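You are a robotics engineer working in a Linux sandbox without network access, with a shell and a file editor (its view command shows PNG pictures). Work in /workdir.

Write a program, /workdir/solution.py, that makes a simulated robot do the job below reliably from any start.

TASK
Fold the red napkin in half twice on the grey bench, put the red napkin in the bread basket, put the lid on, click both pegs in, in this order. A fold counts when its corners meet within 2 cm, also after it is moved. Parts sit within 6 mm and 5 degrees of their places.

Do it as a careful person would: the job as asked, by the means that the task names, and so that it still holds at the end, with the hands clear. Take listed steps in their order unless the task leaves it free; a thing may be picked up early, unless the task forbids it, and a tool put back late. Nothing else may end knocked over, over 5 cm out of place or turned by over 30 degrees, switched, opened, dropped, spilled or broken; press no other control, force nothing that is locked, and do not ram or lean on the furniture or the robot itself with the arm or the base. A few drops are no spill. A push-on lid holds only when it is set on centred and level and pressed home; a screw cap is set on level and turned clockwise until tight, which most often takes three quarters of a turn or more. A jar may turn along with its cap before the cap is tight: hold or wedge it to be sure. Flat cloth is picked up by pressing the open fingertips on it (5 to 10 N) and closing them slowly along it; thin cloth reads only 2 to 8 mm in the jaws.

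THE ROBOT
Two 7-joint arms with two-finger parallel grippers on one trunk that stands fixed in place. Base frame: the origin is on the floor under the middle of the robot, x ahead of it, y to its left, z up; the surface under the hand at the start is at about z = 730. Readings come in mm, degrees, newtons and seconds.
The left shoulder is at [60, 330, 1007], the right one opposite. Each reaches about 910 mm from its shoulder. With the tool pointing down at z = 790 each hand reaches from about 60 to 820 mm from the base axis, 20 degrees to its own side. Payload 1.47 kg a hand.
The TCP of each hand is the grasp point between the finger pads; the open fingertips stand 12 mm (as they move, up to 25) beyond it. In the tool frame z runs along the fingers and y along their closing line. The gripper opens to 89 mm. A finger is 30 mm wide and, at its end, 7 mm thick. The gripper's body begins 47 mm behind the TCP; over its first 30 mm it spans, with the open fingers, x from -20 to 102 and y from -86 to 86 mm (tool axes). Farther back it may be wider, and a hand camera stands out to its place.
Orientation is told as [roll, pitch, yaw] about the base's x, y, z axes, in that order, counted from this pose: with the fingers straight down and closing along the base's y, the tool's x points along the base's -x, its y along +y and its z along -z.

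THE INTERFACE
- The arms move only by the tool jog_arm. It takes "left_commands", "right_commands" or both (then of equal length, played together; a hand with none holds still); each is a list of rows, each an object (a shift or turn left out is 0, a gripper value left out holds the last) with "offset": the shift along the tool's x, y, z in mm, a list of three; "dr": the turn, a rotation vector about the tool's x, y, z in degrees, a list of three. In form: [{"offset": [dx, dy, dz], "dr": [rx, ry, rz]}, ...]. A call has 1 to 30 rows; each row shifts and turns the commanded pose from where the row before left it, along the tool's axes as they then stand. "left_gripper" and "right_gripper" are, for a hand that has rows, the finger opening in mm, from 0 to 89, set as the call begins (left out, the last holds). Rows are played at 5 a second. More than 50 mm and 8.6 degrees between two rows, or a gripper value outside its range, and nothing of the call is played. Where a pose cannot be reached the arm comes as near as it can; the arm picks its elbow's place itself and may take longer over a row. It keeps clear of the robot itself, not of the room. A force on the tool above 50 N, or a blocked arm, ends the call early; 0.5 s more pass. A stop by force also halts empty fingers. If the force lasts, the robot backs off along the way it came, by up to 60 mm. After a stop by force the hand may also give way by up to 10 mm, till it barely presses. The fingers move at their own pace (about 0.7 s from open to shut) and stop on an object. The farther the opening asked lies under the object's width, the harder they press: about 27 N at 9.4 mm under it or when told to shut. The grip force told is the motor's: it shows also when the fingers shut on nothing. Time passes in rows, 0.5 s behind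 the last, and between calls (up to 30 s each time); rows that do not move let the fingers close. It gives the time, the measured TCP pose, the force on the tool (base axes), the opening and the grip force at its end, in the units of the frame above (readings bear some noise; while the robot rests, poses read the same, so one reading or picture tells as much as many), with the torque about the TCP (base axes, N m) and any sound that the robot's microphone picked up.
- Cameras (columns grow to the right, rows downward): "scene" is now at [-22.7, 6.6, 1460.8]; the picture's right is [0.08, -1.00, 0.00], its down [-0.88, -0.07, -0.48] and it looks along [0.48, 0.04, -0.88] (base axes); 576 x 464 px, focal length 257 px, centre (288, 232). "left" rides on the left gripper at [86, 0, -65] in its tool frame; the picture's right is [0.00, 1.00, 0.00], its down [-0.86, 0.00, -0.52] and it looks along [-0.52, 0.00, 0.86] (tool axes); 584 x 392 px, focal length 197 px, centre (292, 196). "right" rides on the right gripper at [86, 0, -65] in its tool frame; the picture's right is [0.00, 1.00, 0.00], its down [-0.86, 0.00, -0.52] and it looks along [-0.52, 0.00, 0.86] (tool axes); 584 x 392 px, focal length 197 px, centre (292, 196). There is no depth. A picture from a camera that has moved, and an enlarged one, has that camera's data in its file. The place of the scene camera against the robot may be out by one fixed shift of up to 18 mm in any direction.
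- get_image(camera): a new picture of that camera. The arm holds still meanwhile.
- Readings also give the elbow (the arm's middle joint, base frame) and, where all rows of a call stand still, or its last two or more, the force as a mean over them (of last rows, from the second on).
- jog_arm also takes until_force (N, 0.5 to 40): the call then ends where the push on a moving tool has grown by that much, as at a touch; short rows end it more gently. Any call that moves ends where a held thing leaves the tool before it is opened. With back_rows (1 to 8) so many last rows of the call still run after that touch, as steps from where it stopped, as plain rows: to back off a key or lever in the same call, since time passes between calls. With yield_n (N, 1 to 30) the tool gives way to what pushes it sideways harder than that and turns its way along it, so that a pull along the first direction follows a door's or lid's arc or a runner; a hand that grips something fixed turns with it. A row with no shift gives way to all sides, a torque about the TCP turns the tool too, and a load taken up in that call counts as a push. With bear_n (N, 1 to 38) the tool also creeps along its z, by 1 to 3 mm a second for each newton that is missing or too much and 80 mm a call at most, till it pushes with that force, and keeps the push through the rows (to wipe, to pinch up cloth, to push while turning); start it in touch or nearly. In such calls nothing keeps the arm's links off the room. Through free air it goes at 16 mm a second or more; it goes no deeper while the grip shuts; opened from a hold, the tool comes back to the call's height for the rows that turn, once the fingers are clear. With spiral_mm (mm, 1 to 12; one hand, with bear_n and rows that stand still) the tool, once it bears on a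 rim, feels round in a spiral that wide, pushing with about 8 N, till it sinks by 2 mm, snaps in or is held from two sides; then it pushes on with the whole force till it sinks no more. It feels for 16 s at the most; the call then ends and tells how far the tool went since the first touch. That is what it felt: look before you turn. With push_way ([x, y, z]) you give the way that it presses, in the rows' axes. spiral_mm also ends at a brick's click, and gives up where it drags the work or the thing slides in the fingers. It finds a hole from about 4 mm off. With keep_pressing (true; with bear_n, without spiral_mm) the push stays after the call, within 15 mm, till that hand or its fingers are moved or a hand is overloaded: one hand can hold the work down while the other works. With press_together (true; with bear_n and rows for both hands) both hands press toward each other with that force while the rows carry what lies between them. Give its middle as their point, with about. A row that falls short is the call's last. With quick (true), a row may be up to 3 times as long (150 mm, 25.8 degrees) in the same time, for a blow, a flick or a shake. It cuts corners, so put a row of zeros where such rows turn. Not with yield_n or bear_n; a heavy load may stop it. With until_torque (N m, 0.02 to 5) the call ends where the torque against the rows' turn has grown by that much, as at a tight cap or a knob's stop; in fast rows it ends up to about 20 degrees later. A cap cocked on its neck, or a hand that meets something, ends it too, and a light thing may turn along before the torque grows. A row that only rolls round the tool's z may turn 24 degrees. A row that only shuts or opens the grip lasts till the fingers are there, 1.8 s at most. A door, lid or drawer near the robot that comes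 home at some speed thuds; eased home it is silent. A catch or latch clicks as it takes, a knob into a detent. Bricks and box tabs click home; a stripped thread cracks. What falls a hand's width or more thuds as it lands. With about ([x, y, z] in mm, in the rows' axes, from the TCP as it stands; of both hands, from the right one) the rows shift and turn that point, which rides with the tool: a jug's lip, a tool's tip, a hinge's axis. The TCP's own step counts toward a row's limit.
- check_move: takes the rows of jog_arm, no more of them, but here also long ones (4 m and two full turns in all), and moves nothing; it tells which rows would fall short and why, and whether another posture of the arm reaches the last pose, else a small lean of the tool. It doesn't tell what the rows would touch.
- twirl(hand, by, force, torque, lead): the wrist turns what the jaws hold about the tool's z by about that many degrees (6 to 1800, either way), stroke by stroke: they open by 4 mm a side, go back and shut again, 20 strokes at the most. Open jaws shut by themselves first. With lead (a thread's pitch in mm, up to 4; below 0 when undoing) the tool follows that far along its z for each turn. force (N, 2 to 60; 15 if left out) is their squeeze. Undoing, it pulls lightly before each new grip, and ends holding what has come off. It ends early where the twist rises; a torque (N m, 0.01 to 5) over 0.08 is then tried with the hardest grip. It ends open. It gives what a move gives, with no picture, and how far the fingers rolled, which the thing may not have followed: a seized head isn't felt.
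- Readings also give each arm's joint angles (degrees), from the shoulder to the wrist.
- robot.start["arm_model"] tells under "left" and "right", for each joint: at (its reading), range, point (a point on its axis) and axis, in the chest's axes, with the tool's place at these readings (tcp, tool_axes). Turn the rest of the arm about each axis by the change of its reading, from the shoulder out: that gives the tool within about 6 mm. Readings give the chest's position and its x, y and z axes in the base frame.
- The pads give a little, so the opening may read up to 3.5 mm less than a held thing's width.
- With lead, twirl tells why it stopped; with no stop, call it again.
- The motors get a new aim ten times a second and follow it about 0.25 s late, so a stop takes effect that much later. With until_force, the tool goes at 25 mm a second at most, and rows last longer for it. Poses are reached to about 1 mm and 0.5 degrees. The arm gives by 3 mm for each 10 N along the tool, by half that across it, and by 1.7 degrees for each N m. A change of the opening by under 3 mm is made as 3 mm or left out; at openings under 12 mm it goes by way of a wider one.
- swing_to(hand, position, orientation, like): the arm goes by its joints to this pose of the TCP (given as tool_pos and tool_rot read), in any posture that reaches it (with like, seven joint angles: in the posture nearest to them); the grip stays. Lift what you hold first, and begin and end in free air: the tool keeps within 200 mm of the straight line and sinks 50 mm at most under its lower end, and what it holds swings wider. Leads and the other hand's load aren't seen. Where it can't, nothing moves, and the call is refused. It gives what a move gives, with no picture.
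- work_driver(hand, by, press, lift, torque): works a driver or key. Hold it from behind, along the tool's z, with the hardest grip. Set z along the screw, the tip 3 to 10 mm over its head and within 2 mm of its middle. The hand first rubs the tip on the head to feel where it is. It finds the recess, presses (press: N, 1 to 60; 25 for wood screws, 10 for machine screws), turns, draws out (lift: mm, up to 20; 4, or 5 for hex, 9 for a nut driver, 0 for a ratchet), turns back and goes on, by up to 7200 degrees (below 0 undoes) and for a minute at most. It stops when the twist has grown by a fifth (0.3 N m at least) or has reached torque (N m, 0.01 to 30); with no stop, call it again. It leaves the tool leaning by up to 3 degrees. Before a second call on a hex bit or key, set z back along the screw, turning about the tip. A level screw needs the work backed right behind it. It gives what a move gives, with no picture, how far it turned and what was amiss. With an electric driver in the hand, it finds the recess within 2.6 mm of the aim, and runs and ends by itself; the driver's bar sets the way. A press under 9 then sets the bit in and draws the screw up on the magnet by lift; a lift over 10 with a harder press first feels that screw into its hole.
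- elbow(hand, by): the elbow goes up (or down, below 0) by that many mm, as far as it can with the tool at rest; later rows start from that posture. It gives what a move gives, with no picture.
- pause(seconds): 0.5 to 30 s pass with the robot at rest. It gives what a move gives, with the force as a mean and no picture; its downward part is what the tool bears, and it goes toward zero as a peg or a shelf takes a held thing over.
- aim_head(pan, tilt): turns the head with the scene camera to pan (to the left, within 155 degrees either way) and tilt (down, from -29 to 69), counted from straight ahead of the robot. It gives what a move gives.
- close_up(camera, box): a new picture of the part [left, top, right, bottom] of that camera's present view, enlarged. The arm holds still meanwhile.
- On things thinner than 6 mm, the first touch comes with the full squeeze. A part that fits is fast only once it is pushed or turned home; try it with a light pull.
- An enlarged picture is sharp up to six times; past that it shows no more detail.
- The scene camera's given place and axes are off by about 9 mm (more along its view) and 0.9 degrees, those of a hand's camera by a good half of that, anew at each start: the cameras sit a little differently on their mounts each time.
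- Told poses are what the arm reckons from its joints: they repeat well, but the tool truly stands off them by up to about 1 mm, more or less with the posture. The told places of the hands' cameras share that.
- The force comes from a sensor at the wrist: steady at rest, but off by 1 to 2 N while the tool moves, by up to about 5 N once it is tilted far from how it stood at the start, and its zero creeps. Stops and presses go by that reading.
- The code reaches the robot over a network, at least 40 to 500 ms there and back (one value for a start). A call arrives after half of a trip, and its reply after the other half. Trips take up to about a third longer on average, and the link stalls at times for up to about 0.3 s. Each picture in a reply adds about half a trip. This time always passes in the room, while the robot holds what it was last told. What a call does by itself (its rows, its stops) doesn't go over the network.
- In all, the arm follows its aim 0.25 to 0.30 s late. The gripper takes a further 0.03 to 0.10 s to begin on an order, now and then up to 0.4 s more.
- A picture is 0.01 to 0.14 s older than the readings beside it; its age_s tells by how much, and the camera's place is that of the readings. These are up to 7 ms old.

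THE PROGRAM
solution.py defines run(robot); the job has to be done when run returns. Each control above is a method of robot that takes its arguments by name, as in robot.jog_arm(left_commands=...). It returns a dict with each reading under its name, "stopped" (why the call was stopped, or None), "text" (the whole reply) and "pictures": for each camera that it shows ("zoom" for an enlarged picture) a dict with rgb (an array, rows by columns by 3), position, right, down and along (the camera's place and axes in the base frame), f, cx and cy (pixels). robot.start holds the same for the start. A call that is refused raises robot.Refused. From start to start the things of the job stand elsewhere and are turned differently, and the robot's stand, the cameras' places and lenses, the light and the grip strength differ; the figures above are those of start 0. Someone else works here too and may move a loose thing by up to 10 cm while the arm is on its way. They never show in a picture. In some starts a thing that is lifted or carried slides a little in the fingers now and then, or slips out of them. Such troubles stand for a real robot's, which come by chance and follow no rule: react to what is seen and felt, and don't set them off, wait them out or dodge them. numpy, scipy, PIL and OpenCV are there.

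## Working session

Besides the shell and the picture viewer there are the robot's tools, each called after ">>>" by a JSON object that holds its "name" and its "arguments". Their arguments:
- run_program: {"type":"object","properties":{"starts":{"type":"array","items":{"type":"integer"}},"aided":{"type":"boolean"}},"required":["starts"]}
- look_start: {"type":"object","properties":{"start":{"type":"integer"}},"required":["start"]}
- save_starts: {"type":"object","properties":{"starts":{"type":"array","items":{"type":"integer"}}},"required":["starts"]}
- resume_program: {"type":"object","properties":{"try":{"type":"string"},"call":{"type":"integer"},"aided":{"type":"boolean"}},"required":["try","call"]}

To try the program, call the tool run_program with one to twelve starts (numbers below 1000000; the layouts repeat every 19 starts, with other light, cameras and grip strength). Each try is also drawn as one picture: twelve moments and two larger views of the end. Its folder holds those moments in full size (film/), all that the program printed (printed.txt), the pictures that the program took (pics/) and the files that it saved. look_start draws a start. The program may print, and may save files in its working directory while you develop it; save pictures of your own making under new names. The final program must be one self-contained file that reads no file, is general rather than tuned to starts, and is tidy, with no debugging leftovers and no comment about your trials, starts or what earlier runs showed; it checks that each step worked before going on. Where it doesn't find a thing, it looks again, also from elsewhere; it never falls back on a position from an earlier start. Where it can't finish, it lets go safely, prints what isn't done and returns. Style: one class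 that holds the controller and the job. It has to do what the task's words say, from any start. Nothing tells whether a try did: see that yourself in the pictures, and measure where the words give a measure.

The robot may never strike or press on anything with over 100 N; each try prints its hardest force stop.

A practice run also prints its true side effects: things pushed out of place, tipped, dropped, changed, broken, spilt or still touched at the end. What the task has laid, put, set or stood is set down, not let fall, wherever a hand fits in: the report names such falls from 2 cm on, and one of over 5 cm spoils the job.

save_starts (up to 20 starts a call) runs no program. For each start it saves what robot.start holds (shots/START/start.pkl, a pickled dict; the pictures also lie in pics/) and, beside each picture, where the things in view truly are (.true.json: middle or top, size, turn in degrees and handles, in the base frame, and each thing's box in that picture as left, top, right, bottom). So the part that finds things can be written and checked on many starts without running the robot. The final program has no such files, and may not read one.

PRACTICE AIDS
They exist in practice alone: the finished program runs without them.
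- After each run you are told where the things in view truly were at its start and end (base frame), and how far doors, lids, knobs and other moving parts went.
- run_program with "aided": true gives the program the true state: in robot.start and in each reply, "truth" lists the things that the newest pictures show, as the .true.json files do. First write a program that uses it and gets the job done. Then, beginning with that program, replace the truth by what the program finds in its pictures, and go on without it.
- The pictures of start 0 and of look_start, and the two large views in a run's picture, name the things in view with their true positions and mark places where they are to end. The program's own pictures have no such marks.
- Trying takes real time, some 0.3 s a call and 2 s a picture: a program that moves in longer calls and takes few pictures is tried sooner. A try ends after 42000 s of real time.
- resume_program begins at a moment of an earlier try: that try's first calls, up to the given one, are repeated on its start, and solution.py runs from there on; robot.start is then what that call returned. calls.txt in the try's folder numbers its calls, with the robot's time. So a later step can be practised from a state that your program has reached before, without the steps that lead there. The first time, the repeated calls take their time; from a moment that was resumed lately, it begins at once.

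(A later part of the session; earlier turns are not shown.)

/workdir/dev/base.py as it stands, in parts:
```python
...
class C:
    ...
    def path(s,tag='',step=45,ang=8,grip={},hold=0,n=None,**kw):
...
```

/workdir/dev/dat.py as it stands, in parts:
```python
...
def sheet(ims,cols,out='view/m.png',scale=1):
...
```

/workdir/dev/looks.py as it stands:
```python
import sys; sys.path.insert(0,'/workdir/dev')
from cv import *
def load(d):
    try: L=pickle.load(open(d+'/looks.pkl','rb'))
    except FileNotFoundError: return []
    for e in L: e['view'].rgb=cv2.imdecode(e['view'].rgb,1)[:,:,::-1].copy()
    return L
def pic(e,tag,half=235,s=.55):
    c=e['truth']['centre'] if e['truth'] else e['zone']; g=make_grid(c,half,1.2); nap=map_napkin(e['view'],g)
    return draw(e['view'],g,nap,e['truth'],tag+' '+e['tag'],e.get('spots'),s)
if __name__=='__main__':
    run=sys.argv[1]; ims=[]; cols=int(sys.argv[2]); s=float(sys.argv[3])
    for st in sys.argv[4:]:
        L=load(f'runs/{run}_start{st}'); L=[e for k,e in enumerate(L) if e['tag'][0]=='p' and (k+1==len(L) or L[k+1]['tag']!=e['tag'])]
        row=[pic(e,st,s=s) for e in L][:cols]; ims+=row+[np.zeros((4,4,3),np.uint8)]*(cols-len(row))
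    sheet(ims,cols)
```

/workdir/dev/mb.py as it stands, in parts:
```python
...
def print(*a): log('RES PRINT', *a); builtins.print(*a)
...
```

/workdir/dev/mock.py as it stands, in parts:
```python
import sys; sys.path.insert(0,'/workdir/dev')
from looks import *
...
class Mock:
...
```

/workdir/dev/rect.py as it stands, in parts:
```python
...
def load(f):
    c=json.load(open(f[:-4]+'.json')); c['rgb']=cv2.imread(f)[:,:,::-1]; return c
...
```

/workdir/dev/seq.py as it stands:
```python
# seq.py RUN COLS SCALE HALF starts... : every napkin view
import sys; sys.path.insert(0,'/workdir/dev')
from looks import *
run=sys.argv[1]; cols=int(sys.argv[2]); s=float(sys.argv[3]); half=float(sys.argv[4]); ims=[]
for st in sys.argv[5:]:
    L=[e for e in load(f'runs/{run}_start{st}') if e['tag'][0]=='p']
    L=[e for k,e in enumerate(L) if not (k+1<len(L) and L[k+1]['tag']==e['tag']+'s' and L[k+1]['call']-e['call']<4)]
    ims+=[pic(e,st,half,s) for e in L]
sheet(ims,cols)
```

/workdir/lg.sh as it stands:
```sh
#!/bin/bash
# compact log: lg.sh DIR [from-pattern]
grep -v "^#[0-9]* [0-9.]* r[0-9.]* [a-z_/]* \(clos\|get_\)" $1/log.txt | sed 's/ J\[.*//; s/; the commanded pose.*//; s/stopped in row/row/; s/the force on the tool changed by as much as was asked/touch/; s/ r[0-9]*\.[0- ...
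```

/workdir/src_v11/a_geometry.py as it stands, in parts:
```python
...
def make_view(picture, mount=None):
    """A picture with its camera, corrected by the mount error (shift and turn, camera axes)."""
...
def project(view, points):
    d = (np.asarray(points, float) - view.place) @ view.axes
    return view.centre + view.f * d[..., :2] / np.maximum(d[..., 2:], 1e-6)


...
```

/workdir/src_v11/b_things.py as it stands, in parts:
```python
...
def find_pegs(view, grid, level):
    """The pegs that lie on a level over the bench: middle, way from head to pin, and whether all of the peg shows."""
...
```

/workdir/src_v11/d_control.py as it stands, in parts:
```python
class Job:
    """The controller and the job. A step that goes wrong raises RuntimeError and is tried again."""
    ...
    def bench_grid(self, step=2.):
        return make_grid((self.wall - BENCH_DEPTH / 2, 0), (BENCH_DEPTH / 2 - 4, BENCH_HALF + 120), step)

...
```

View /workdir/view/m.png

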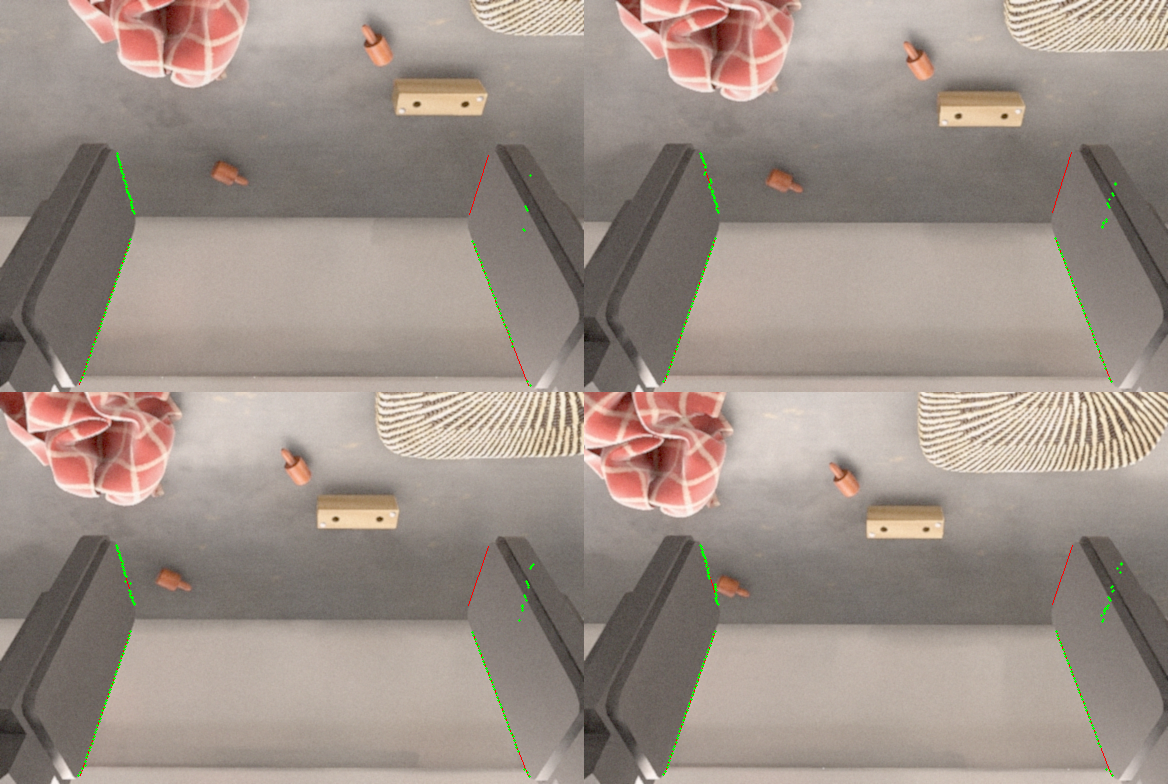

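```bash
cd /workdir; ./lg.sh runs/130_start103 250 | awk '/RES part True min 69/{f=1} f' | grep -v "survey\|locate" | head -75
```

```text
RES part True min 69
#401 828.8 fetch_peg/examine/look/travel left=13 leftG=40.0 l [504.6 119.5 850.7] y-90 F[-0.1, 0.1, 1.0] o39.6/0
#403 832.8 stand_peg/fetch_peg/take_peg/travel left=15 leftG=26.0 l [524.7 201.7 759.5] y-180 F[-0.4, -0.2, 0.8] o25.6/0
#404 834.5 click_peg/stand_peg/fetch_peg/take_peg left=5 until_force=8 l [524.3 203.2 732.2] y180 F[-0.1, 0.3, 0.8] o25.6/0
#405 835.5 stand_peg/fetch_peg/take_peg/hold left=1 leftG=0.0 l [524.3 203.1 732.2] y180 F[-0.1, 0.1, 0.6] o8.0/28
#406 838.1 click_peg/stand_peg/hand_over/travel left=17 right=17 leftG=0.0 rightG=40.0 l [532.4 114.7 803.9] y-132 l[ 0. -24.] F[-0.3, 0.4, 1.0] o0.0/22 r [ 588.7 -177. 956.3] y139 l[ 0. 18.] F[0.5, 1.0, 0.1] o39.6/0 > row 10 (left hand): the held th
RES PRINT Trying again: something slipped out of a hand
#407 839.3 recover/put_back/hold left=1 right=1 leftG=40.0 rightG=57.6 l [532.5 114.8 803.9] y-132 l[ 0. -24.] F[0.0, 0.1, 0.9] o40.0/0 r [ 588.8 -177. 956.2] y139 l[ 0. 18.] F[0.7, 0.9, -0.1] o57.6/0
#408 840.5 recover/put_back left=3 right=3 l [532.6 115. 863.6] y-132 l[ 0. -24.] F[-0.1, 0.4, 0.7] o40.0/0 r [ 588.9 -177.3 1016.1] y139 l[ 0. 18.] F[0.6, 0.8, -0.4] o57.6/0
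#409 843.5 recover/rest/travel left=11 right=11 l [ 399.9 439.9 1010.5] y-90 F[-0.2, 0.1, 0.8] o40.0/0 r [ 399.5 -440. 1009.6] y90 F[0.4, 1.0, -0.5] o57.6/0
#415 852.9 click_peg/peg_stands/look/travel right=11 r [ 518.9 -279.8 910.2] y90 F[0.5, 0.9, -0.5] o57.6/0
#417 856.0 fetch_peg/examine/look/travel left=12 leftG=40.0 l [572.2 112.8 850.2] y-90 F[-0.1, -0.2, 0.7] o40.0/0
#419 858.8 stand_peg/fetch_peg/take_peg/travel left=9 leftG=26.0 l [588.3 213.2 760. ] y-135 F[0.0, -0.3, 1.1] o26.0/0
#420 860.5 click_peg/stand_peg/fetch_peg/take_peg left=5 until_force=8 l [587.7 212.7 731.7] y-134 F[-0.4, 0.2, 0.7] o26.0/0
#421 861.5 stand_peg/fetch_peg/take_peg/hold left=1 leftG=0.0 l [587.7 212.8 731.6] y-134 F[-0.5, 0.3, 0.6] o0.0/23
RES PRINT Trying again: the peg was missed
#422 862.7 recover/put_back/hold left=1 right=1 leftG=40.0 rightG=75.6 l [587.7 213.8 731.6] y-134 F[-0.2, 0.2, 0.8] o40.0/0 r [ 518.9 -279.8 910.3] y90 F[0.4, 1.1, -0.5] o75.6/0
#423 863.9 recover/put_back left=3 right=3 l [587.2 213.4 792. ] y-134 F[-0.1, 0.1, 0.5] o40.0/0 r [ 518.9 -280.1 970.9] y90 F[0.4, 1.3, -0.6] o75.6/0
#424 866.7 recover/rest/travel left=11 right=11 l [ 402. 440.9 1009.4] y-90 F[-0.2, 0.0, 0.6] o40.0/0 r [ 399.5 -439.7 1009.3] y90 F[0.8, 1.2, -0.5] o75.6/0
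#430 876.3 click_peg/peg_stands/look/travel right=10 r [ 518.8 -279.7 910.4] y90 F[0.5, 1.0, -0.3] o75.6/0
#432 879.2 fetch_peg/examine/look/travel left=11 leftG=40.0 l [540.9 73.5 850.8] y-90 F[-0.3, -0.1, 1.0] o40.0/0
#434 881.5 stand_peg/fetch_peg/take_peg/travel left=7 leftG=26.0 l [551.4 175.5 759.5] y-121 F[-0.1, -0.1, 0.8] o26.0/0
#435 883.2 click_peg/stand_peg/fetch_peg/take_peg left=5 until_force=8 l [550.9 176. 731. ] y-121 F[-0.4, -0.1, 0.6] o26.0/0
#436 884.2 stand_peg/fetch_peg/take_peg/hold left=1 leftG=0.0 l [551. 176.2 731. ] y-121 F[-0.3, -0.1, 0.8] o7.6/28
#437 888.2 click_peg/stand_peg/hand_over/travel left=16 right=16 leftG=0.0 rightG=40.0 l [540. 39.9 805.7] y-90 l[ -0. -45.] F[-0.4, 0.3, 0.9] o7.6/28 r [537.3 -15.6 874.1] y-180 l[ 0. 45.] F[0.2, 0.6, 0.8] o39.6/0
#438 889.2 click_peg/stand_peg/hand_over left=2 right=2 l [540.4 39.7 804.9] y-90 l[ 0. -45.] F[-0.1, 0.5, 0.8] o7.6/28 r [537.1 11.3 846.2] y-180 l[ 0. 45.] F[0.5, 0.6, 0.5] o39.6/0
#439 890.6 click_peg/stand_peg/hand_over right=4 until_force=6 r [537.5 26. 832.2] y180 l[ 0. 45.] F[0.4, 0.5, 0.5] o39.6/0
#440 891.6 click_peg/stand_peg/hand_over/hold right=1 rightG=0.0 r [537.4 25.8 832.1] y180 l[ 0. 45.] F[0.3, -0.1, 0.5] o20.4/27
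#441 892.8 click_peg/stand_peg/hand_over/hold left=1 leftG=40.0 l [540.6 39.8 805. ] y-90 l[ 0. -45.] F[-0.4, 0.6, 0.8] o39.2/0
#442 894.4 click_peg/stand_peg/hand_over left=5 l [540. 82.4 847.6] y-90 l[ 0. -45.] F[-0.4, 0.3, 0.8] o39.2/0
#443 897.4 look/make_room/rest/travel left=12 l [ 400.4 439.2 1011.7] y-90 F[-0.3, -0.2, 0.4] o39.2/0
#444 901.4 click_peg/stand_peg/look/travel right=17 r [ 513. -452. 875.6] y-94 F[0.9, 1.1, 0.0] o20.4/28
#446 907.5 click_peg/stand_peg/look/travel right=27 r [ 525.9 -280.2 874.7] y86 F[0.5, 1.1, -0.3] o20.4/28
#448 911.4 click_peg/stand_peg/travel right=12 r [ 517.1 -365.7 813.6] y155 F[0.6, 1.1, -0.4] o20.4/28
#449 913.5 click_peg/stand_peg right=8 until_force=10 r [ 517.8 -366.4 796.8] y155 F[0.2, 0.7, -0.8] o20.4/28 > row 8 (right hand): touch
#450 930.7 click_peg/stand_peg/hold right=3 bear_n=10 spiral_mm=4 r [ 514.7 -363.1 792.3] y155 F[-1.1, 2.8, 8.9][-0.12, 0.14, 0.02] o20.4/28 > the right tool went since the first touch: [-3.2, 3.2, -4.2]
#451 932.1 click_peg/stand_peg/let_go/hold right=1 rightG=40.0 r [ 514.6 -363.1 792.3] y155 F[0.5, 1.2, -0.2] o39.6/0
#452 933.3 click_peg/stand_peg/let_go right=3 r [ 514. -365.1 825.5] y155 F[0.5, 1.1, -0.1] o39.6/0
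#453 934.5 click_peg/press_peg/hold right=1 rightG=0.0 r [ 514.2 -364.7 826.6] y154 F[0.4, 1.0, -0.2] o0.0/23
#454 935.9 click_peg/press_peg/travel right=4 r [ 517. -364.2 813.5] y154 F[0.4, 1.3, -0.1] o0.0/23
#455 937.8 click_peg/press_peg right=8 until_force=2 r [ 517.5 -364.9 801.4] y155 F[0.4, 1.1, -0.1] o0.0/23 > row 7 (right hand): touch
#456 938.8 click_peg/press_peg right=2 r [ 517.1 -365.1 801.3] y155 F[1.3, 0.8, 3.3] o0.0/22
#457 940.0 click_peg/press_peg right=3 r [ 517.6 -364.1 810.8] y155 F[0.3, 1.3, -0.3] o0.0/23 > heard: snap
#458 942.1 click_peg/press_peg right=7 until_force=2 r [ 518.1 -364.6 796.9] y154 F[0.1, 1.1, 0.3] o0.0/23 > row 7 (right hand): touch
#459 943.1 click_peg/press_peg right=2 r [ 516.7 -364.7 846.5] y154 F[0.6, 0.8, -0.5] o0.0/23
MARK part459 call 459 t 943.1
RES part True min 75
#460 944.5 click_peg/ease_arms/straighten left=4 l [ 379.5 329.5 1080.5] y-90 F[-0.1, 0.1, 0.6] o39.2/0
#461 948.1 click_peg/ease_arms/straighten swin hand=left position=[380.0, 330.0, 1105.0] orientation=[0, 0, 200] like=[5, -10, 0, 120, 0, 70, 0] l [ 379.9 330. 1080. ] y-160 F[-0.1, 0.1, 0.7] o39.2/0
#462 950.2 click_peg/ease_arms/straighten right=7 r [ 379.9 -330.3 1079.9] y154 F[0.3, 1.1, -0.3] o0.0/23
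#463 953.6 click_peg/ease_arms/straighten swin hand=right position=[380.0, -330.0, 1105.0] orientation=[0, 0, 160] like=[5, -10, 0, 120, 0, 70, 0] r [ 380.2 -329.9 1079.7] y160 F[0.3, 1.1, -0.5] o0.0/23
#464 956.4 look/make_room/rest/travel right=11 r [ 400.4 -440.3 1011. ] y90 F[0.3, 1.2, 0.0] o0.0/23
#465 959.8 fetch_peg/examine/look/travel left=14 leftG=40.0 l [498.9 -12.1 852.3] y-90 F[-0.5, 0.1, 0.7] o39.2/0
#467 966.8 stand_peg/fetch_peg/take_peg/travel left=30 leftG=26.0 l [483.2 61.8 810.4] y44 F[-0.5, 0.2, 0.9] o26.4/0
#468 967.7 stand_peg/fetch_peg/take_peg/travel left=2 leftG=26.0 l [483.5 61.5 759.9] y44 F[-0.3, 0.1, 0.5] o26.4/0
#469 969.6 click_peg/stand_peg/fetch_peg/take_peg left=5 until_force=8 l [483.2 61.5 731.5] y43 F[-0.7, 0.2, 0.4] o26.4/0
#470 970.9 stand_peg/fetch_peg/take_peg/hold left=1 leftG=0.0 l [483.3 61.6 731.6] y43 F[-0.7, 0.1, 0.4] o7.6/28
#471 977.5 click_peg/stand_peg/hand_over/travel left=30 right=30 leftG=0.0 rightG=40.0 l [538.7 40.8 805.9] y-98 l[ 0. -44.] F[-0.3, 0.6, 0.6] o7.6/28 r [538.5 -30. 880.1] y174 l[ 8. 45.] F[-0.2, 0.9, 0.6] o40.0/0
#472 978.5 click_peg/stand_peg/hand_over/travel left=2 right=2 leftG=0.0 rightG=40.0 l [540.6 39.5 805.3] y-90 l[ 0. -45.] F[-0.6, 0.5, 0.6] o7.6/28 r [543.3 -15.1 875.1] y177 l[ 9. 47.] F[0.1, 0.7, 0.8] o40.0/0
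#473 979.5 click_peg/stand_peg/hand_over left=2 right=2 l [539.5 39.8 805. ] y-90 l[ 0. -45.] F[-0.3, 0.3, 0.7] o7.6/28 r [543. 11. 846.9] y177 l[ 9. 47.] F[0.2, 0.2, 0.8] o40.0/0
#474 981.0 click_peg/stand_peg/hand_over right=4 until_force=6 r [542.5 27.4 831.1] y177 l[ 9. 47.] F[0.2, 0.5, 0.7] o40.0/0
#475 982.1 click_peg/stand_peg/hand_over/hold right=1 rightG=0.0 r [542.4 26. 830.9] y177 l[ 9. 47.] F[-0.1, 1.0, 0.7] o20.8/28
#476 983.3 click_peg/stand_peg/hand_over/hold left=1 leftG=40.0 l [539.5 39.4 805. ] y-90 l[ 0. -45.] F[-0.4, 0.4, 0.4] o40.4/0
#477 984.9 click_peg/stand_peg/hand_over left=5 l [540. 83.1 847.2] y-90 l[ 0. -45.] F[-0.4, 0.3, 0.7] o40.4/0
#478 988.0 look/make_room/rest/travel left=12 l [ 400.7 440.4 1010.4] y-90 F[-0.3, 0.1, 0.7] o40.4/0
#479 992.4 click_peg/stand_peg/look/travel right=19 r [ 734.4 -574.3 873.1] y-103 l[ 6. -0.] F[0.5, 1.3, 0.0] o20.8/28
#481 998.5 click_peg/stand_peg/look/travel right=27 r [ 770. -406.8 877.3] y78 l[6. 0.] F[0.5, 1.3, -0.1] o20.8/28
#483 1001.8 click_peg/stand_peg/travel right=13 r [ 776. -498.2 810.3] y151 l[ 6. -2.] F[0.0, 1.2, -0.9] o20.8/28
#484 1004.1 click_peg/stand_peg right=7 until_force=10 r [ 777.6 -499.1 796.3] y151 l[ 6. -2.] F[0.7, 0.4, 0.4] o20.8/28 > row 7 (right hand): touch
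#485 1021.3 click_peg/stand_peg/hold right=3 bear_n=10 spiral_mm=4 r [ 774.2 -500.7 791.1] y153 l[ 6. -2.] F[0.6, -4.5, 8.9][-0.46, 0.16, 0.05] o20.4/28 > the right tool went since the first touch: [-3.6, -1.5, -5.1]
#486 1022.7 click_peg/stand_peg/let_go/hold right=1 rightG=40.0 r [ 774. -500.6 791. ] y153 l[ 6. -2.] F[0.4, 1.2, -0.3] o39.6/0
#487 1023.8 click_peg/stand_peg/let_go right=2 r [ 773.4 -494.8 819.5] y153 l[ 6. -1.] F[0.4, 1.1, 0.0] o39.6/0
#488 1024.6 click_peg/stand_peg/let_go right=1 r [ 773.9 -500.3 828.9] y153 l[ 6. -2.] F[0.5, 1.3, -0.7] o39.6/0
#489 1025.8 click_peg/press_peg/hold right=1 rightG=0.0 r [ 774.1 -500.4 829.4] y153 l[ 6. -2.] F[0.5, 1.5, -0.3] o0.0/23
#490 1027.2 click_peg/press_peg/travel right=4 r [ 771.7 -499. 815.9] y150 l[ 6. -2.] F[0.5, 1.1, -0.1] o0.0/23
```

View /workdir/runs/130_start103/film.png

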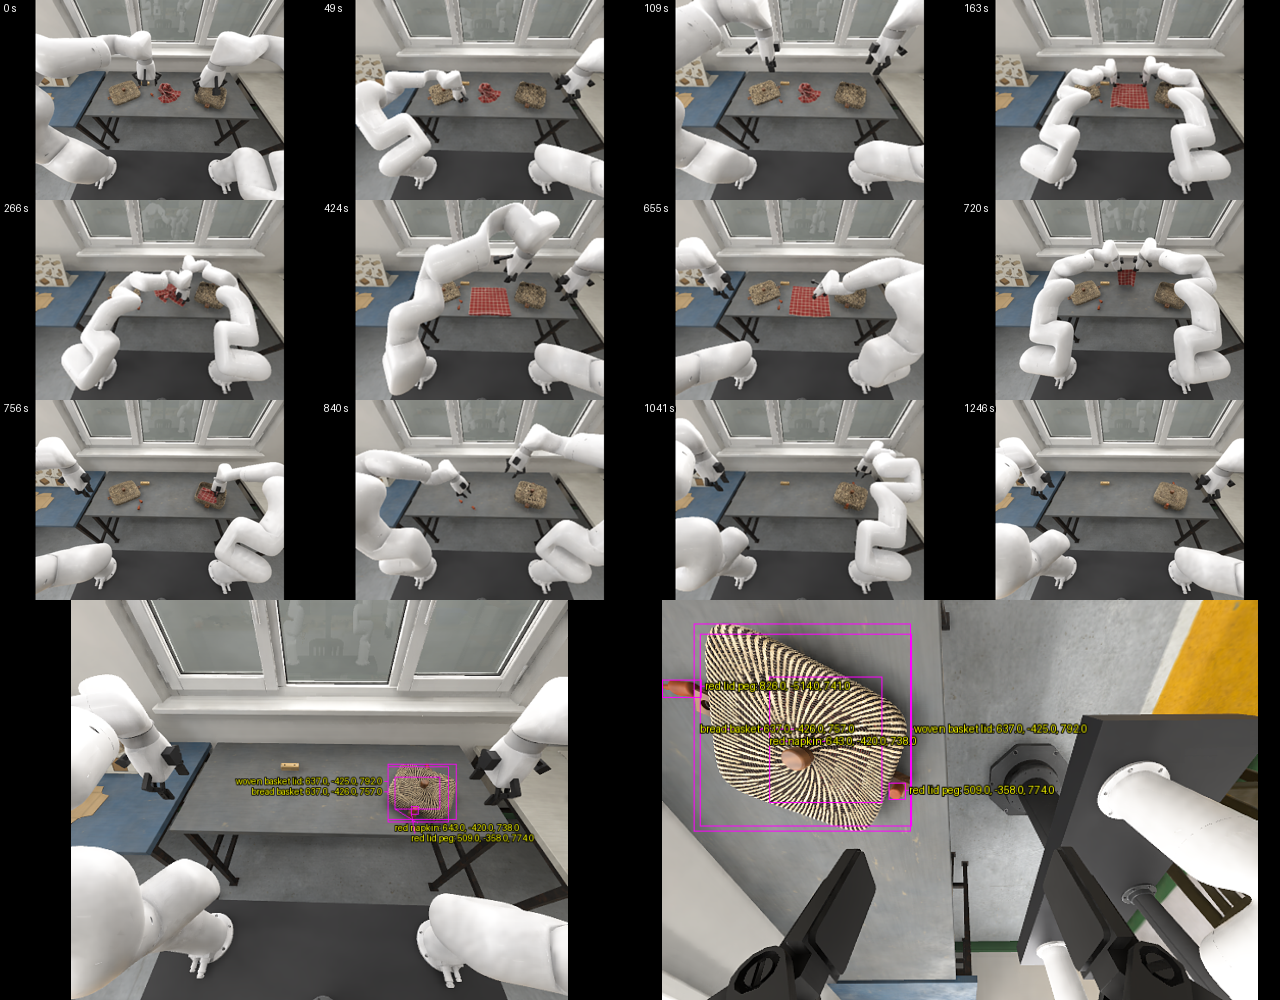

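```bash
cd /workdir; ./lg.sh runs/130_start103 250 | awk '/^#490/{f=1} f' | head -22; grep -A4 "spiral_mm" runs/130_start103/log.txt | grep ">" ; echo; for d in runs/129_* runs/130_*; do ./lg.sh $d 400 | grep "stand_peg right=.*until_force=10\|spiral\|press_peg right=.*until\|snap\|stand_peg/travel" | sed "s/^#[0-9]* [0-9.]* //; s/click_peg\///; s/right=[0-9]* //; s/until_force=//; s/ F\[.*o\([0-9.]*\)\/[0-9]*/ /; s/> row.*touch/T/; s/r \[[^ ]* *[^ ]* *[^ ]* \([0-9.]*\) *\] y[-0-9]*/\1/; s/r \[[^ ]* *[^ ]* \([0-9.]*\) *\] y[-0-9]*/\1/; s/stand_peg\/travel.*/\n  /; s/stand_peg 10/S/; s/press_peg 2/P/; s/stand_peg\/hold bear_n=10 spiral_mm=4/SPIRAL/; s/press_peg [0-9.]* .*snap/snap/; s/> the right tool went since the first touch//" | cut -c1-70| tr '\n' '|' | sed 's/||/\n/g' | sed "s/^/${d##*_start} /"; echo; done | grep -v "^[0-9]* *$"
```

```text
#490 1027.2 click_peg/press_peg/travel right=4 r [ 771.7 -499. 815.9] y150 l[ 6. -2.] F[0.5, 1.1, -0.1] o0.0/23
#491 1029.4 click_peg/press_peg right=8 until_force=2 r [ 771.4 -499.4 792.7] y150 l[ 6. -1.] F[0.5, 1.2, 0.1] o0.0/23
#492 1030.6 click_peg/press_peg right=2 r [ 768.4 -498.6 846.5] y149 l[ 6. -1.] F[0.4, 0.9, -0.3] o0.0/22
#493 1032.8 click_peg/pull_peg/travel right=6 rightG=50.0 r [ 774.2 -500.5 817.3] y150 l[ 6. -2.] F[0.5, 1.4, 0.0] o49.6/0
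#494 1035.1 click_peg/pull_peg right=7 until_force=6 r [ 774.9 -501.4 785.4] y150 l[ 6. -1.] F[0.2, 1.5, 0.1] o49.6/0
#495 1036.3 click_peg/pull_peg/hold right=1 rightG=0.0 r [ 774.9 -501.6 785.5] y149 l[ 6. -1.] F[0.3, 1.5, 0.4] o0.0/22
#496 1038.3 click_peg/pull_peg right=7 r [ 773.9 -501.6 807.6] y149 l[ 6. -1.] F[0.5, 1.3, -0.2] o0.0/21
RES PRINT Trying again: the peg does not click in
#497 1039.5 recover/put_back/hold left=1 right=1 leftG=58.4 rightG=40.0 l [ 400.9 440.1 1010.3] y-90 F[-0.1, 0.4, 0.6] o58.4/0 r [ 773.9 -501.6 807.6] y149 l[ 6. -1.] F[0.6, 1.1, -0.3] o40.0/0
#498 1040.7 recover/put_back left=3 right=3 l [ 400.6 440.2 1070.2] y-90 F[-0.4, 0.3, 0.6] o58.4/0 r [ 765.6 -498.8 867.6] y149 l[ 6. -1.] F[0.4, 1.4, -0.6] o40.0/0
#499 1043.5 recover/rest/travel left=11 right=11 l [ 400.2 440. 1009.7] y-90 F[-0.2, 0.3, 0.9] o58.4/0 r [ 399.2 -440.2 1008.8] y90 F[0.9, 1.2, 0.1] o40.0/0
#500 1045.5 recover/survey/travel left=7 right=7 l [ 389.4 490. 1130. ] y-90 F[0.0, 0.1, 0.7] o58.4/0 r [ 390. -450.4 1130.2] y90 F[0.6, 1.2, -0.3] o40.0/0
#503 1049.1 recover/survey/travel left=14 l [ 391.7 79.9 1128.7] y-90 F[-0.3, 0.3, 0.7] o58.4/0
#505 1053.7 click_peg/peg_stands/look/travel right=14 r [ 754.2 -414.9 910. ] y90 l[ 3. -0.] F[0.4, 1.1, 0.3] o40.0/0
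RES PRINT Trying again: no loose peg is seen
#507 1054.7 recover/put_back/hold left=1 right=1 leftG=76.4 rightG=58.0 l [ 391.7 80.1 1128.7] y-90 F[-0.3, 0.3, 1.0] o76.4/0 r [ 754.2 -414.8 910.2] y90 l[ 3. -0.] F[0.4, 1.1, 0.1] o58.0/0
#508 1055.9 recover/put_back left=3 right=3 l [ 390.5 80. 1188.6] y-90 F[0.0, -0.1, 0.4] o76.4/0 r [ 736. -412.9 969. ] y90 l[ 3. -0.] F[0.3, 1.0, -0.3] o58.0/0
#509 1058.7 recover/rest/travel left=11 right=11 l [ 400.7 441.1 1010.3] y-90 F[-0.2, 0.3, 0.6] o76.4/0 r [ 399.3 -439.1 1010.1] y90 F[0.9, 1.2, -0.2] o58.0/0
#510 1061.1 recover/survey/travel left=9 right=9 l [ 479.6 579.6 1130.4] y-90 F[-0.1, 0.4, 0.7] o76.4/0 r [ 480.9 -359.4 1130. ] y90 F[0.3, 1.0, -0.2] o58.0/0
#513 1064.7 recover/survey/travel left=14 l [ 479.4 168.9 1130.1] y-90 F[-0.6, 0.4, 0.7] o76.4/0
#515 1068.7 click_peg/peg_stands/look/travel right=12 r [ 753.1 -412.8 910.6] y90 l[ 3. -0.] F[0.4, 1.4, 0.0] o58.0/0
RES PRINT Trying again: no loose peg is seen
      > the right tool went since the first touch: [-3.2, 3.2, -4.2]
      > the right tool went since the first touch: [-3.6, -1.5, -5.1]

81 |  |S 791.3  T|P 803.  T|P 801.6  T|snap|P 796.9  T
81   |S 800.2 l[ 4. -1.]  T|SPIRAL 795.2 l[ 5. -1.]  : [-3.2, -3.6, -4.7]
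81   |S 792.1 l[ 2. -0.]  T|P 803.9 l[ 2. -1.]  T|P 803.1 l[ 2. -1.]  T|P 802.8 l[ 2. -1.]  T|P 802.9 l[ 2. -1.]  T|P 801.7 l[ 2. -1.]  T|snap|P 798.1 l[ 2. -1.]  T|
83 |  
83   |S 789.9 |P 802.  T|snap|P 797.4  T
83   |S 788.2 |P 802.8  T|snap|P 797.4  T|
85 |  
85   |S 791.8  T|P 800.5  T|snap|P 797.1  T
85   |S 795. l[-1. 0.]  T|SPIRAL 791.2  : [-1.0, 1.3, -1.9] > heard: snap > row 3 (right hand): |P 798.9  T|
86 |  |S 789.7  T|P 802.7  T|snap|P 797.2  T
86   |S 800.1 l[22. 0.]  T|SPIRAL 788.9 l[21. 1.]  : [8.9, -6.4, -10.6] > row 3 (right hand): it |P 813.5 l[25. -0.]  T|P 809.9 l[25. -0.]  T|P 808.2 l[25. -0.]  T|P 806.2 l[25. -0.]  T|snap|P 803.4 l[25. 0.]  T|
89 |  |S 788.7 l[-18. -5.]  T|P 801.1 l[-17. -5.]  T
89   |S 788.3 |P 803.3  T|P 801.5  T|snap|P 796.7  T|
90 |  |S 804. l[-7. -2.]  T|SPIRAL 795.7 l[-7. -2.]  : [0.7, 2.4, -8.2] > row 3 (right hand): it s
90   |S 798.1 l[-7. -1.]  T|SPIRAL 789.9 l[-6. -1.]  : [-1.2, 1.9, -8.1] > row 3 (right hand): it |P 804.8 l[-6. -1.]  T|snap|P 797.3 l[-6. -1.]  T
90   |S 790.  T|P 802.4  T|snap|P 797.2  T|
100 |  |S 788.9  T|P 801.6  T|snap|P 796.8  T
100   |S 787. l[ 4. -1.] |P 804.1 l[ 3. -1.]  T|P 802.6 l[ 3. -1.]  T|P 802.1 l[ 3. -1.]  T|P 801.4 l[ 3. -1.]  T|P 801.5 l[ 3. -1.]  T|P 800.3 l[ 3. -1.]  T|snap|P 797.1 l[ 3. -1.]  T|
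101 |  
101   |S 787.8 |P 803.5  T|P 799.1  T|snap|P 797.  T
101   |S 798.1  T|SPIRAL 789.4 l[-0. 1.]  : [-2.8, 1.9, -8.3] > row 3 (right hand): it s|P 803.  T|snap|P 797.9  T|
102 |  
102   |S 790.9  > stops so far: 1, the hardest at 50 N|P 804.1  > stops so far: 1, the hardest at 50 N T|P 802.6  > stops so far: 1, the hardest at 50 N T|P 801.2  > stops so far: 1, the hardest at 50 N T|snap > stops so far: 1, the hardest at 50 N|P 797.4  > stops so far: 1, the hardest at 50 N T
102   |S 788.5  > stops so far: 1, the hardest at 50 N T|P 802.3  > stops so far: 1, the hardest at 50 N T|snap > stops so far: 1, the hardest at 50 N|P 797.4  > stops so far: 1, the hardest at 50 N T|
103 |  |S 796.8  T|SPIRAL 792.3  : [-3.2, 3.2, -4.2]|P 801.4  T|snap|P 796.9  T
103   |S 796.3 l[ 6. -2.]  T|SPIRAL 791.1 l[ 6. -2.]  : [-3.6, -1.5, -5.1]|P 792.7 l[ 6. -1.] |
110 |  
110   |S 792.4  > stops so far: 2, the hardest at 50 N T|P 800.9  > stops so far: 2, the hardest at 50 N T|P 800.  > stops so far: 2, the hardest at 50 N T|P 796.6  > stops so far: 2, the hardest at 50 N T
110   |S 788.2  > stops so far: 2, the hardest at 50 N|P 800.4  > stops so far: 2, the hardest at 50 N T|snap > stops so far: 2, the hardest at 50 N|P 795.2  > stops so far: 2, the hardest at 50 N T|
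92 |  |S 791.1  T|P 802.6  T|P 801.6  T|snap|P 796.7  T
92   |S 795.2  T|SPIRAL 791.8  : [0.1, -0.1, -1.7] > heard: snap > row 3 (right hand): |P 796.9  T|
93 |  |S 785. l[-3. -1.] |P 804.1 l[-2. -0.]  T|snap|P 797.5 l[-2. -1.]  T
93   |S 795.3  T|SPIRAL 792.1  : [-1.8, 0.9, -3.0]|P 801.  T|snap|P 797.9  T|
96 |  |S 786.7 |P 803.4  T|P 798.8  T|snap|P 796.4  T
96   |S 787.9  > heard: snap|P 796.8  T|
97 |  
97   |S 789.2 |P 801.2  T|snap|P 796.8  T
97   |S 790.3  T|P 802.5  T|P 801.1  T|snap|P 796.9  T|
98 |  |S 793.5  T|SPIRAL 789.4  : [-2.1, 1.5, -4.0]|P 802.3  T|snap|P 798.6  T
98   |S 791.5  > heard: snap T|P 798.5  T|
99 |  |S 797.7  T|SPIRAL 784.3  : [-4.0, 1.7, -6.3] > heard: snap > row 3 (right hand): |P 797.9  T
99   |S 790.4 l[14. -0.] |P 805.4 l[13. -0.]  T|P 804.3 l[13. -0.]  T|P 803.4 l[13. -0.]  T|P 800.7 l[13. -0.]  T|
```

```bash
cd /workdir; for s in 102 110; do ./lg.sh runs/130_start$s 330 | grep -B2 -A1 "passed its limit" | cut -c1-330; echo; done; python3 dev/seq.py 130 6 .55 245 103 110 99
```

```text
(no output)
```

View /workdir/view/m.png

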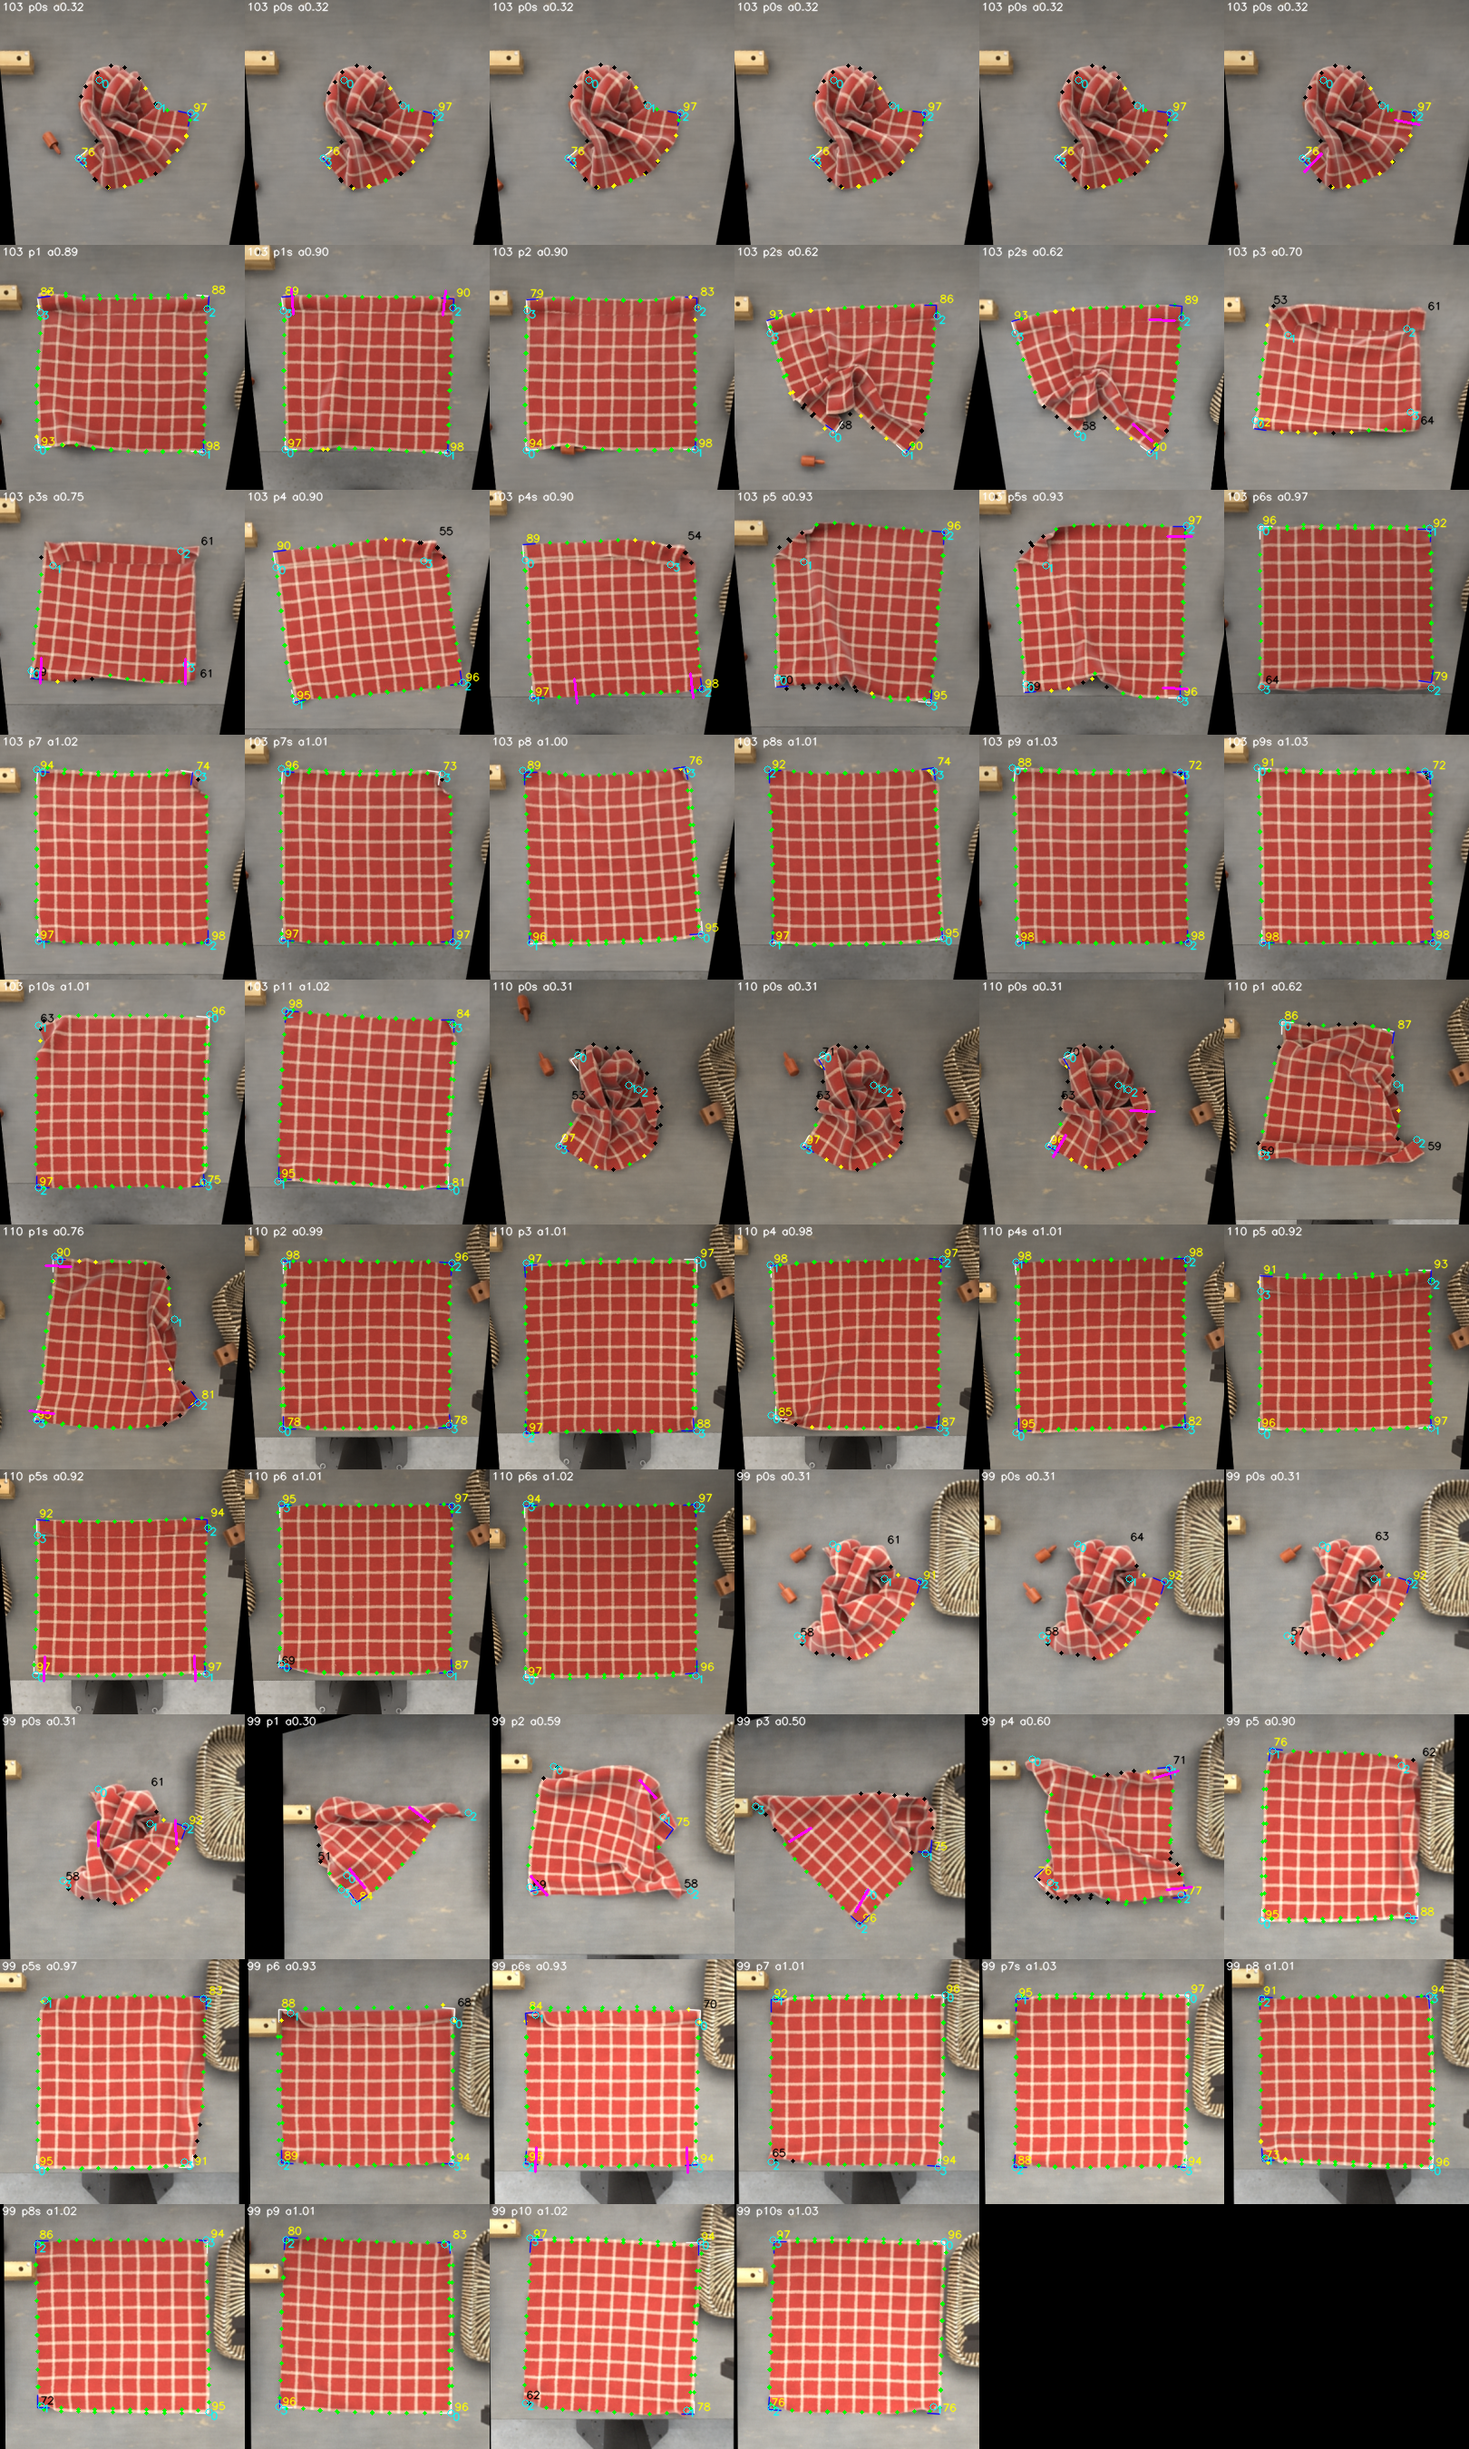

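```bash
cd /workdir; for s in 102 110; do grep -B4 -m1 "stops so far: 1" runs/130_start$s/log.txt | cut -c1-260; echo; done; grep -B4 -m1 "stops so far: 2" runs/130_start110/log.txt | cut -c1-260; grep -n "survey get_" runs/130_start103/log.txt | head -8; cat > dev/t49.py <<'EOF'
import sys; sys.path.insert(0,'/workdir/dev')
import mock; from mock import *
from PIL import Image
def pview(f):
    j=json.load(open(f.replace('.png','.json'))); j['rgb']=np.array(Image.open(f).convert('RGB')); return j
d='runs/130_start103'; S=pickle.load(open(sorted(glob.glob(d+'/state_flat*'))[0],'rb'))
job=Job(Mock()); vars(job).update(S); ims=[]
for f in sorted(glob.glob(d+'/pics/0[0-9][0-9]_[lr]*.png'))[4:14]:
    h='left' if 'left' in f else 'right'; v=make_view(pview(f),job.mount[h]); P=find_pegs(v,job.bench_grid(),0)
    print(f,v.place.round(),[(p.centre[:2].round().tolist(),p.whole) for p in P])
    im=v.rgb.copy()
    for p in P: cv2.circle(im,tuple(project(v,p.centre).astype(int).tolist()),12,(0,255,0),1)
    ims.append(im)
sheet(ims[:6],3)
EOF
python3 dev/t49.py
```

```text
      r [403.7  44.2 730.5] y166 l[0. 1.] F[-0.8, 1.3, 6.3][0.15, 0.02, 0.02] o50.4/2 J[24, 29, 24, 120, -20, 34, 76]
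#23 40.0 r14.1 prepare_napkin/spread/pinch/hold jog_ left=1 right=1 leftG=0.0 rightG=0.0 bear_n=8
      l [306.9 205.8 733.3] y-105 l[ 2. 12.] F[0.0, 0.3, 0.5][-0.06, -0.02, 0.0] o2.0/26 J[-5, -5, 38, 163, -18, 26, 124]
      r [404.9  45.3 732.8] y166 l[1. 1.] F[-0.1, -0.3, 0.9][0.01, 0.01, -0.02] o2.0/28 J[24, 29, 24, 120, -20, 34, 76]
      > stops so far: 1, the hardest at 50 N

      r [ 301.4 -184.9  728.4] y-179 l[-6. -1.] F[-1.7, 1.4, 9.9][0.21, -0.04, 0.04] o51.4/3 J[-33, -4, 65, 162, 14, 26, 18]
#101 267.8 r13.5 prepare_napkin/spread/pinch/hold jog_ left=1 right=1 leftG=0.0 rightG=0.0 bear_n=8
      l [ 606.2 -185.2  733.6] y-180 l[12. -1.] F[-0.6, 0.2, 0.3][-0.01, -0.05, 0.01] o1.5/28 J[27, 78, 52, 44, -64, 69, 65]
      r [ 303.6 -185.7  731.8] y-180 l[-6. -1.] F[-0.1, -0.9, 4.5][0.08, 0.07, -0.01] o11.5/28 J[-32, -6, 64, 161, 16, 27, 17]
      > stops so far: 1, the hardest at 50 N

      > stops so far: 1, the hardest at 50 N
#153 410.9 r10.4 prepare_napkin/spread/pinch/hold jog_ left=1 right=1 leftG=0.0 rightG=0.0 bear_n=8
      l [298.9 129.3 730.7] y-92 l[1. 0.] F[0.2, 0.3, 2.2][-0.01, -0.01, 0.01] o1.9/27 J[0, -1, 40, 162, -1, 18, 130]
      r [ 303.5 -168.3  730.7] y91 l[-0. -5.] F[0.5, -0.5, 2.4][0.05, -0.05, -0.02] o1.9/28 J[-9, -3, 45, 162, -3, 23, 128]
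      > stops so far: 2, the hardest at 50 N
runs/130_start103/pics/015_left.png [ 439.  627. 1219.] []
runs/130_start103/pics/016_right.png [ 438. -481. 1210.] []
runs/130_start103/pics/019_left.png [ 440.  215. 1219.] [([648.0, 100.0], np.True_), ([719.0, 42.0], np.False_)]
runs/130_start103/pics/046_left.png [ 481.  666. 1219.] []
runs/130_start103/pics/047_right.png [ 479. -441. 1211.] []
runs/130_start103/pics/050_left.png [ 480.  256. 1219.] [([573.0, 199.0], np.True_), ([720.0, 40.0], np.False_)]
runs/130_start103/pics/060_left.png [ 389.  575. 1221.] [([572.0, 199.0], np.True_)]
runs/130_start103/pics/061_right.png [ 388. -531. 1211.] []
runs/130_start103/pics/063_left.png [ 392.  166. 1220.] [([574.0, 199.0], np.True_), ([721.0, 41.0], np.False_)]
runs/130_start103/pics/073_left.png [ 480.  665. 1221.] []
```

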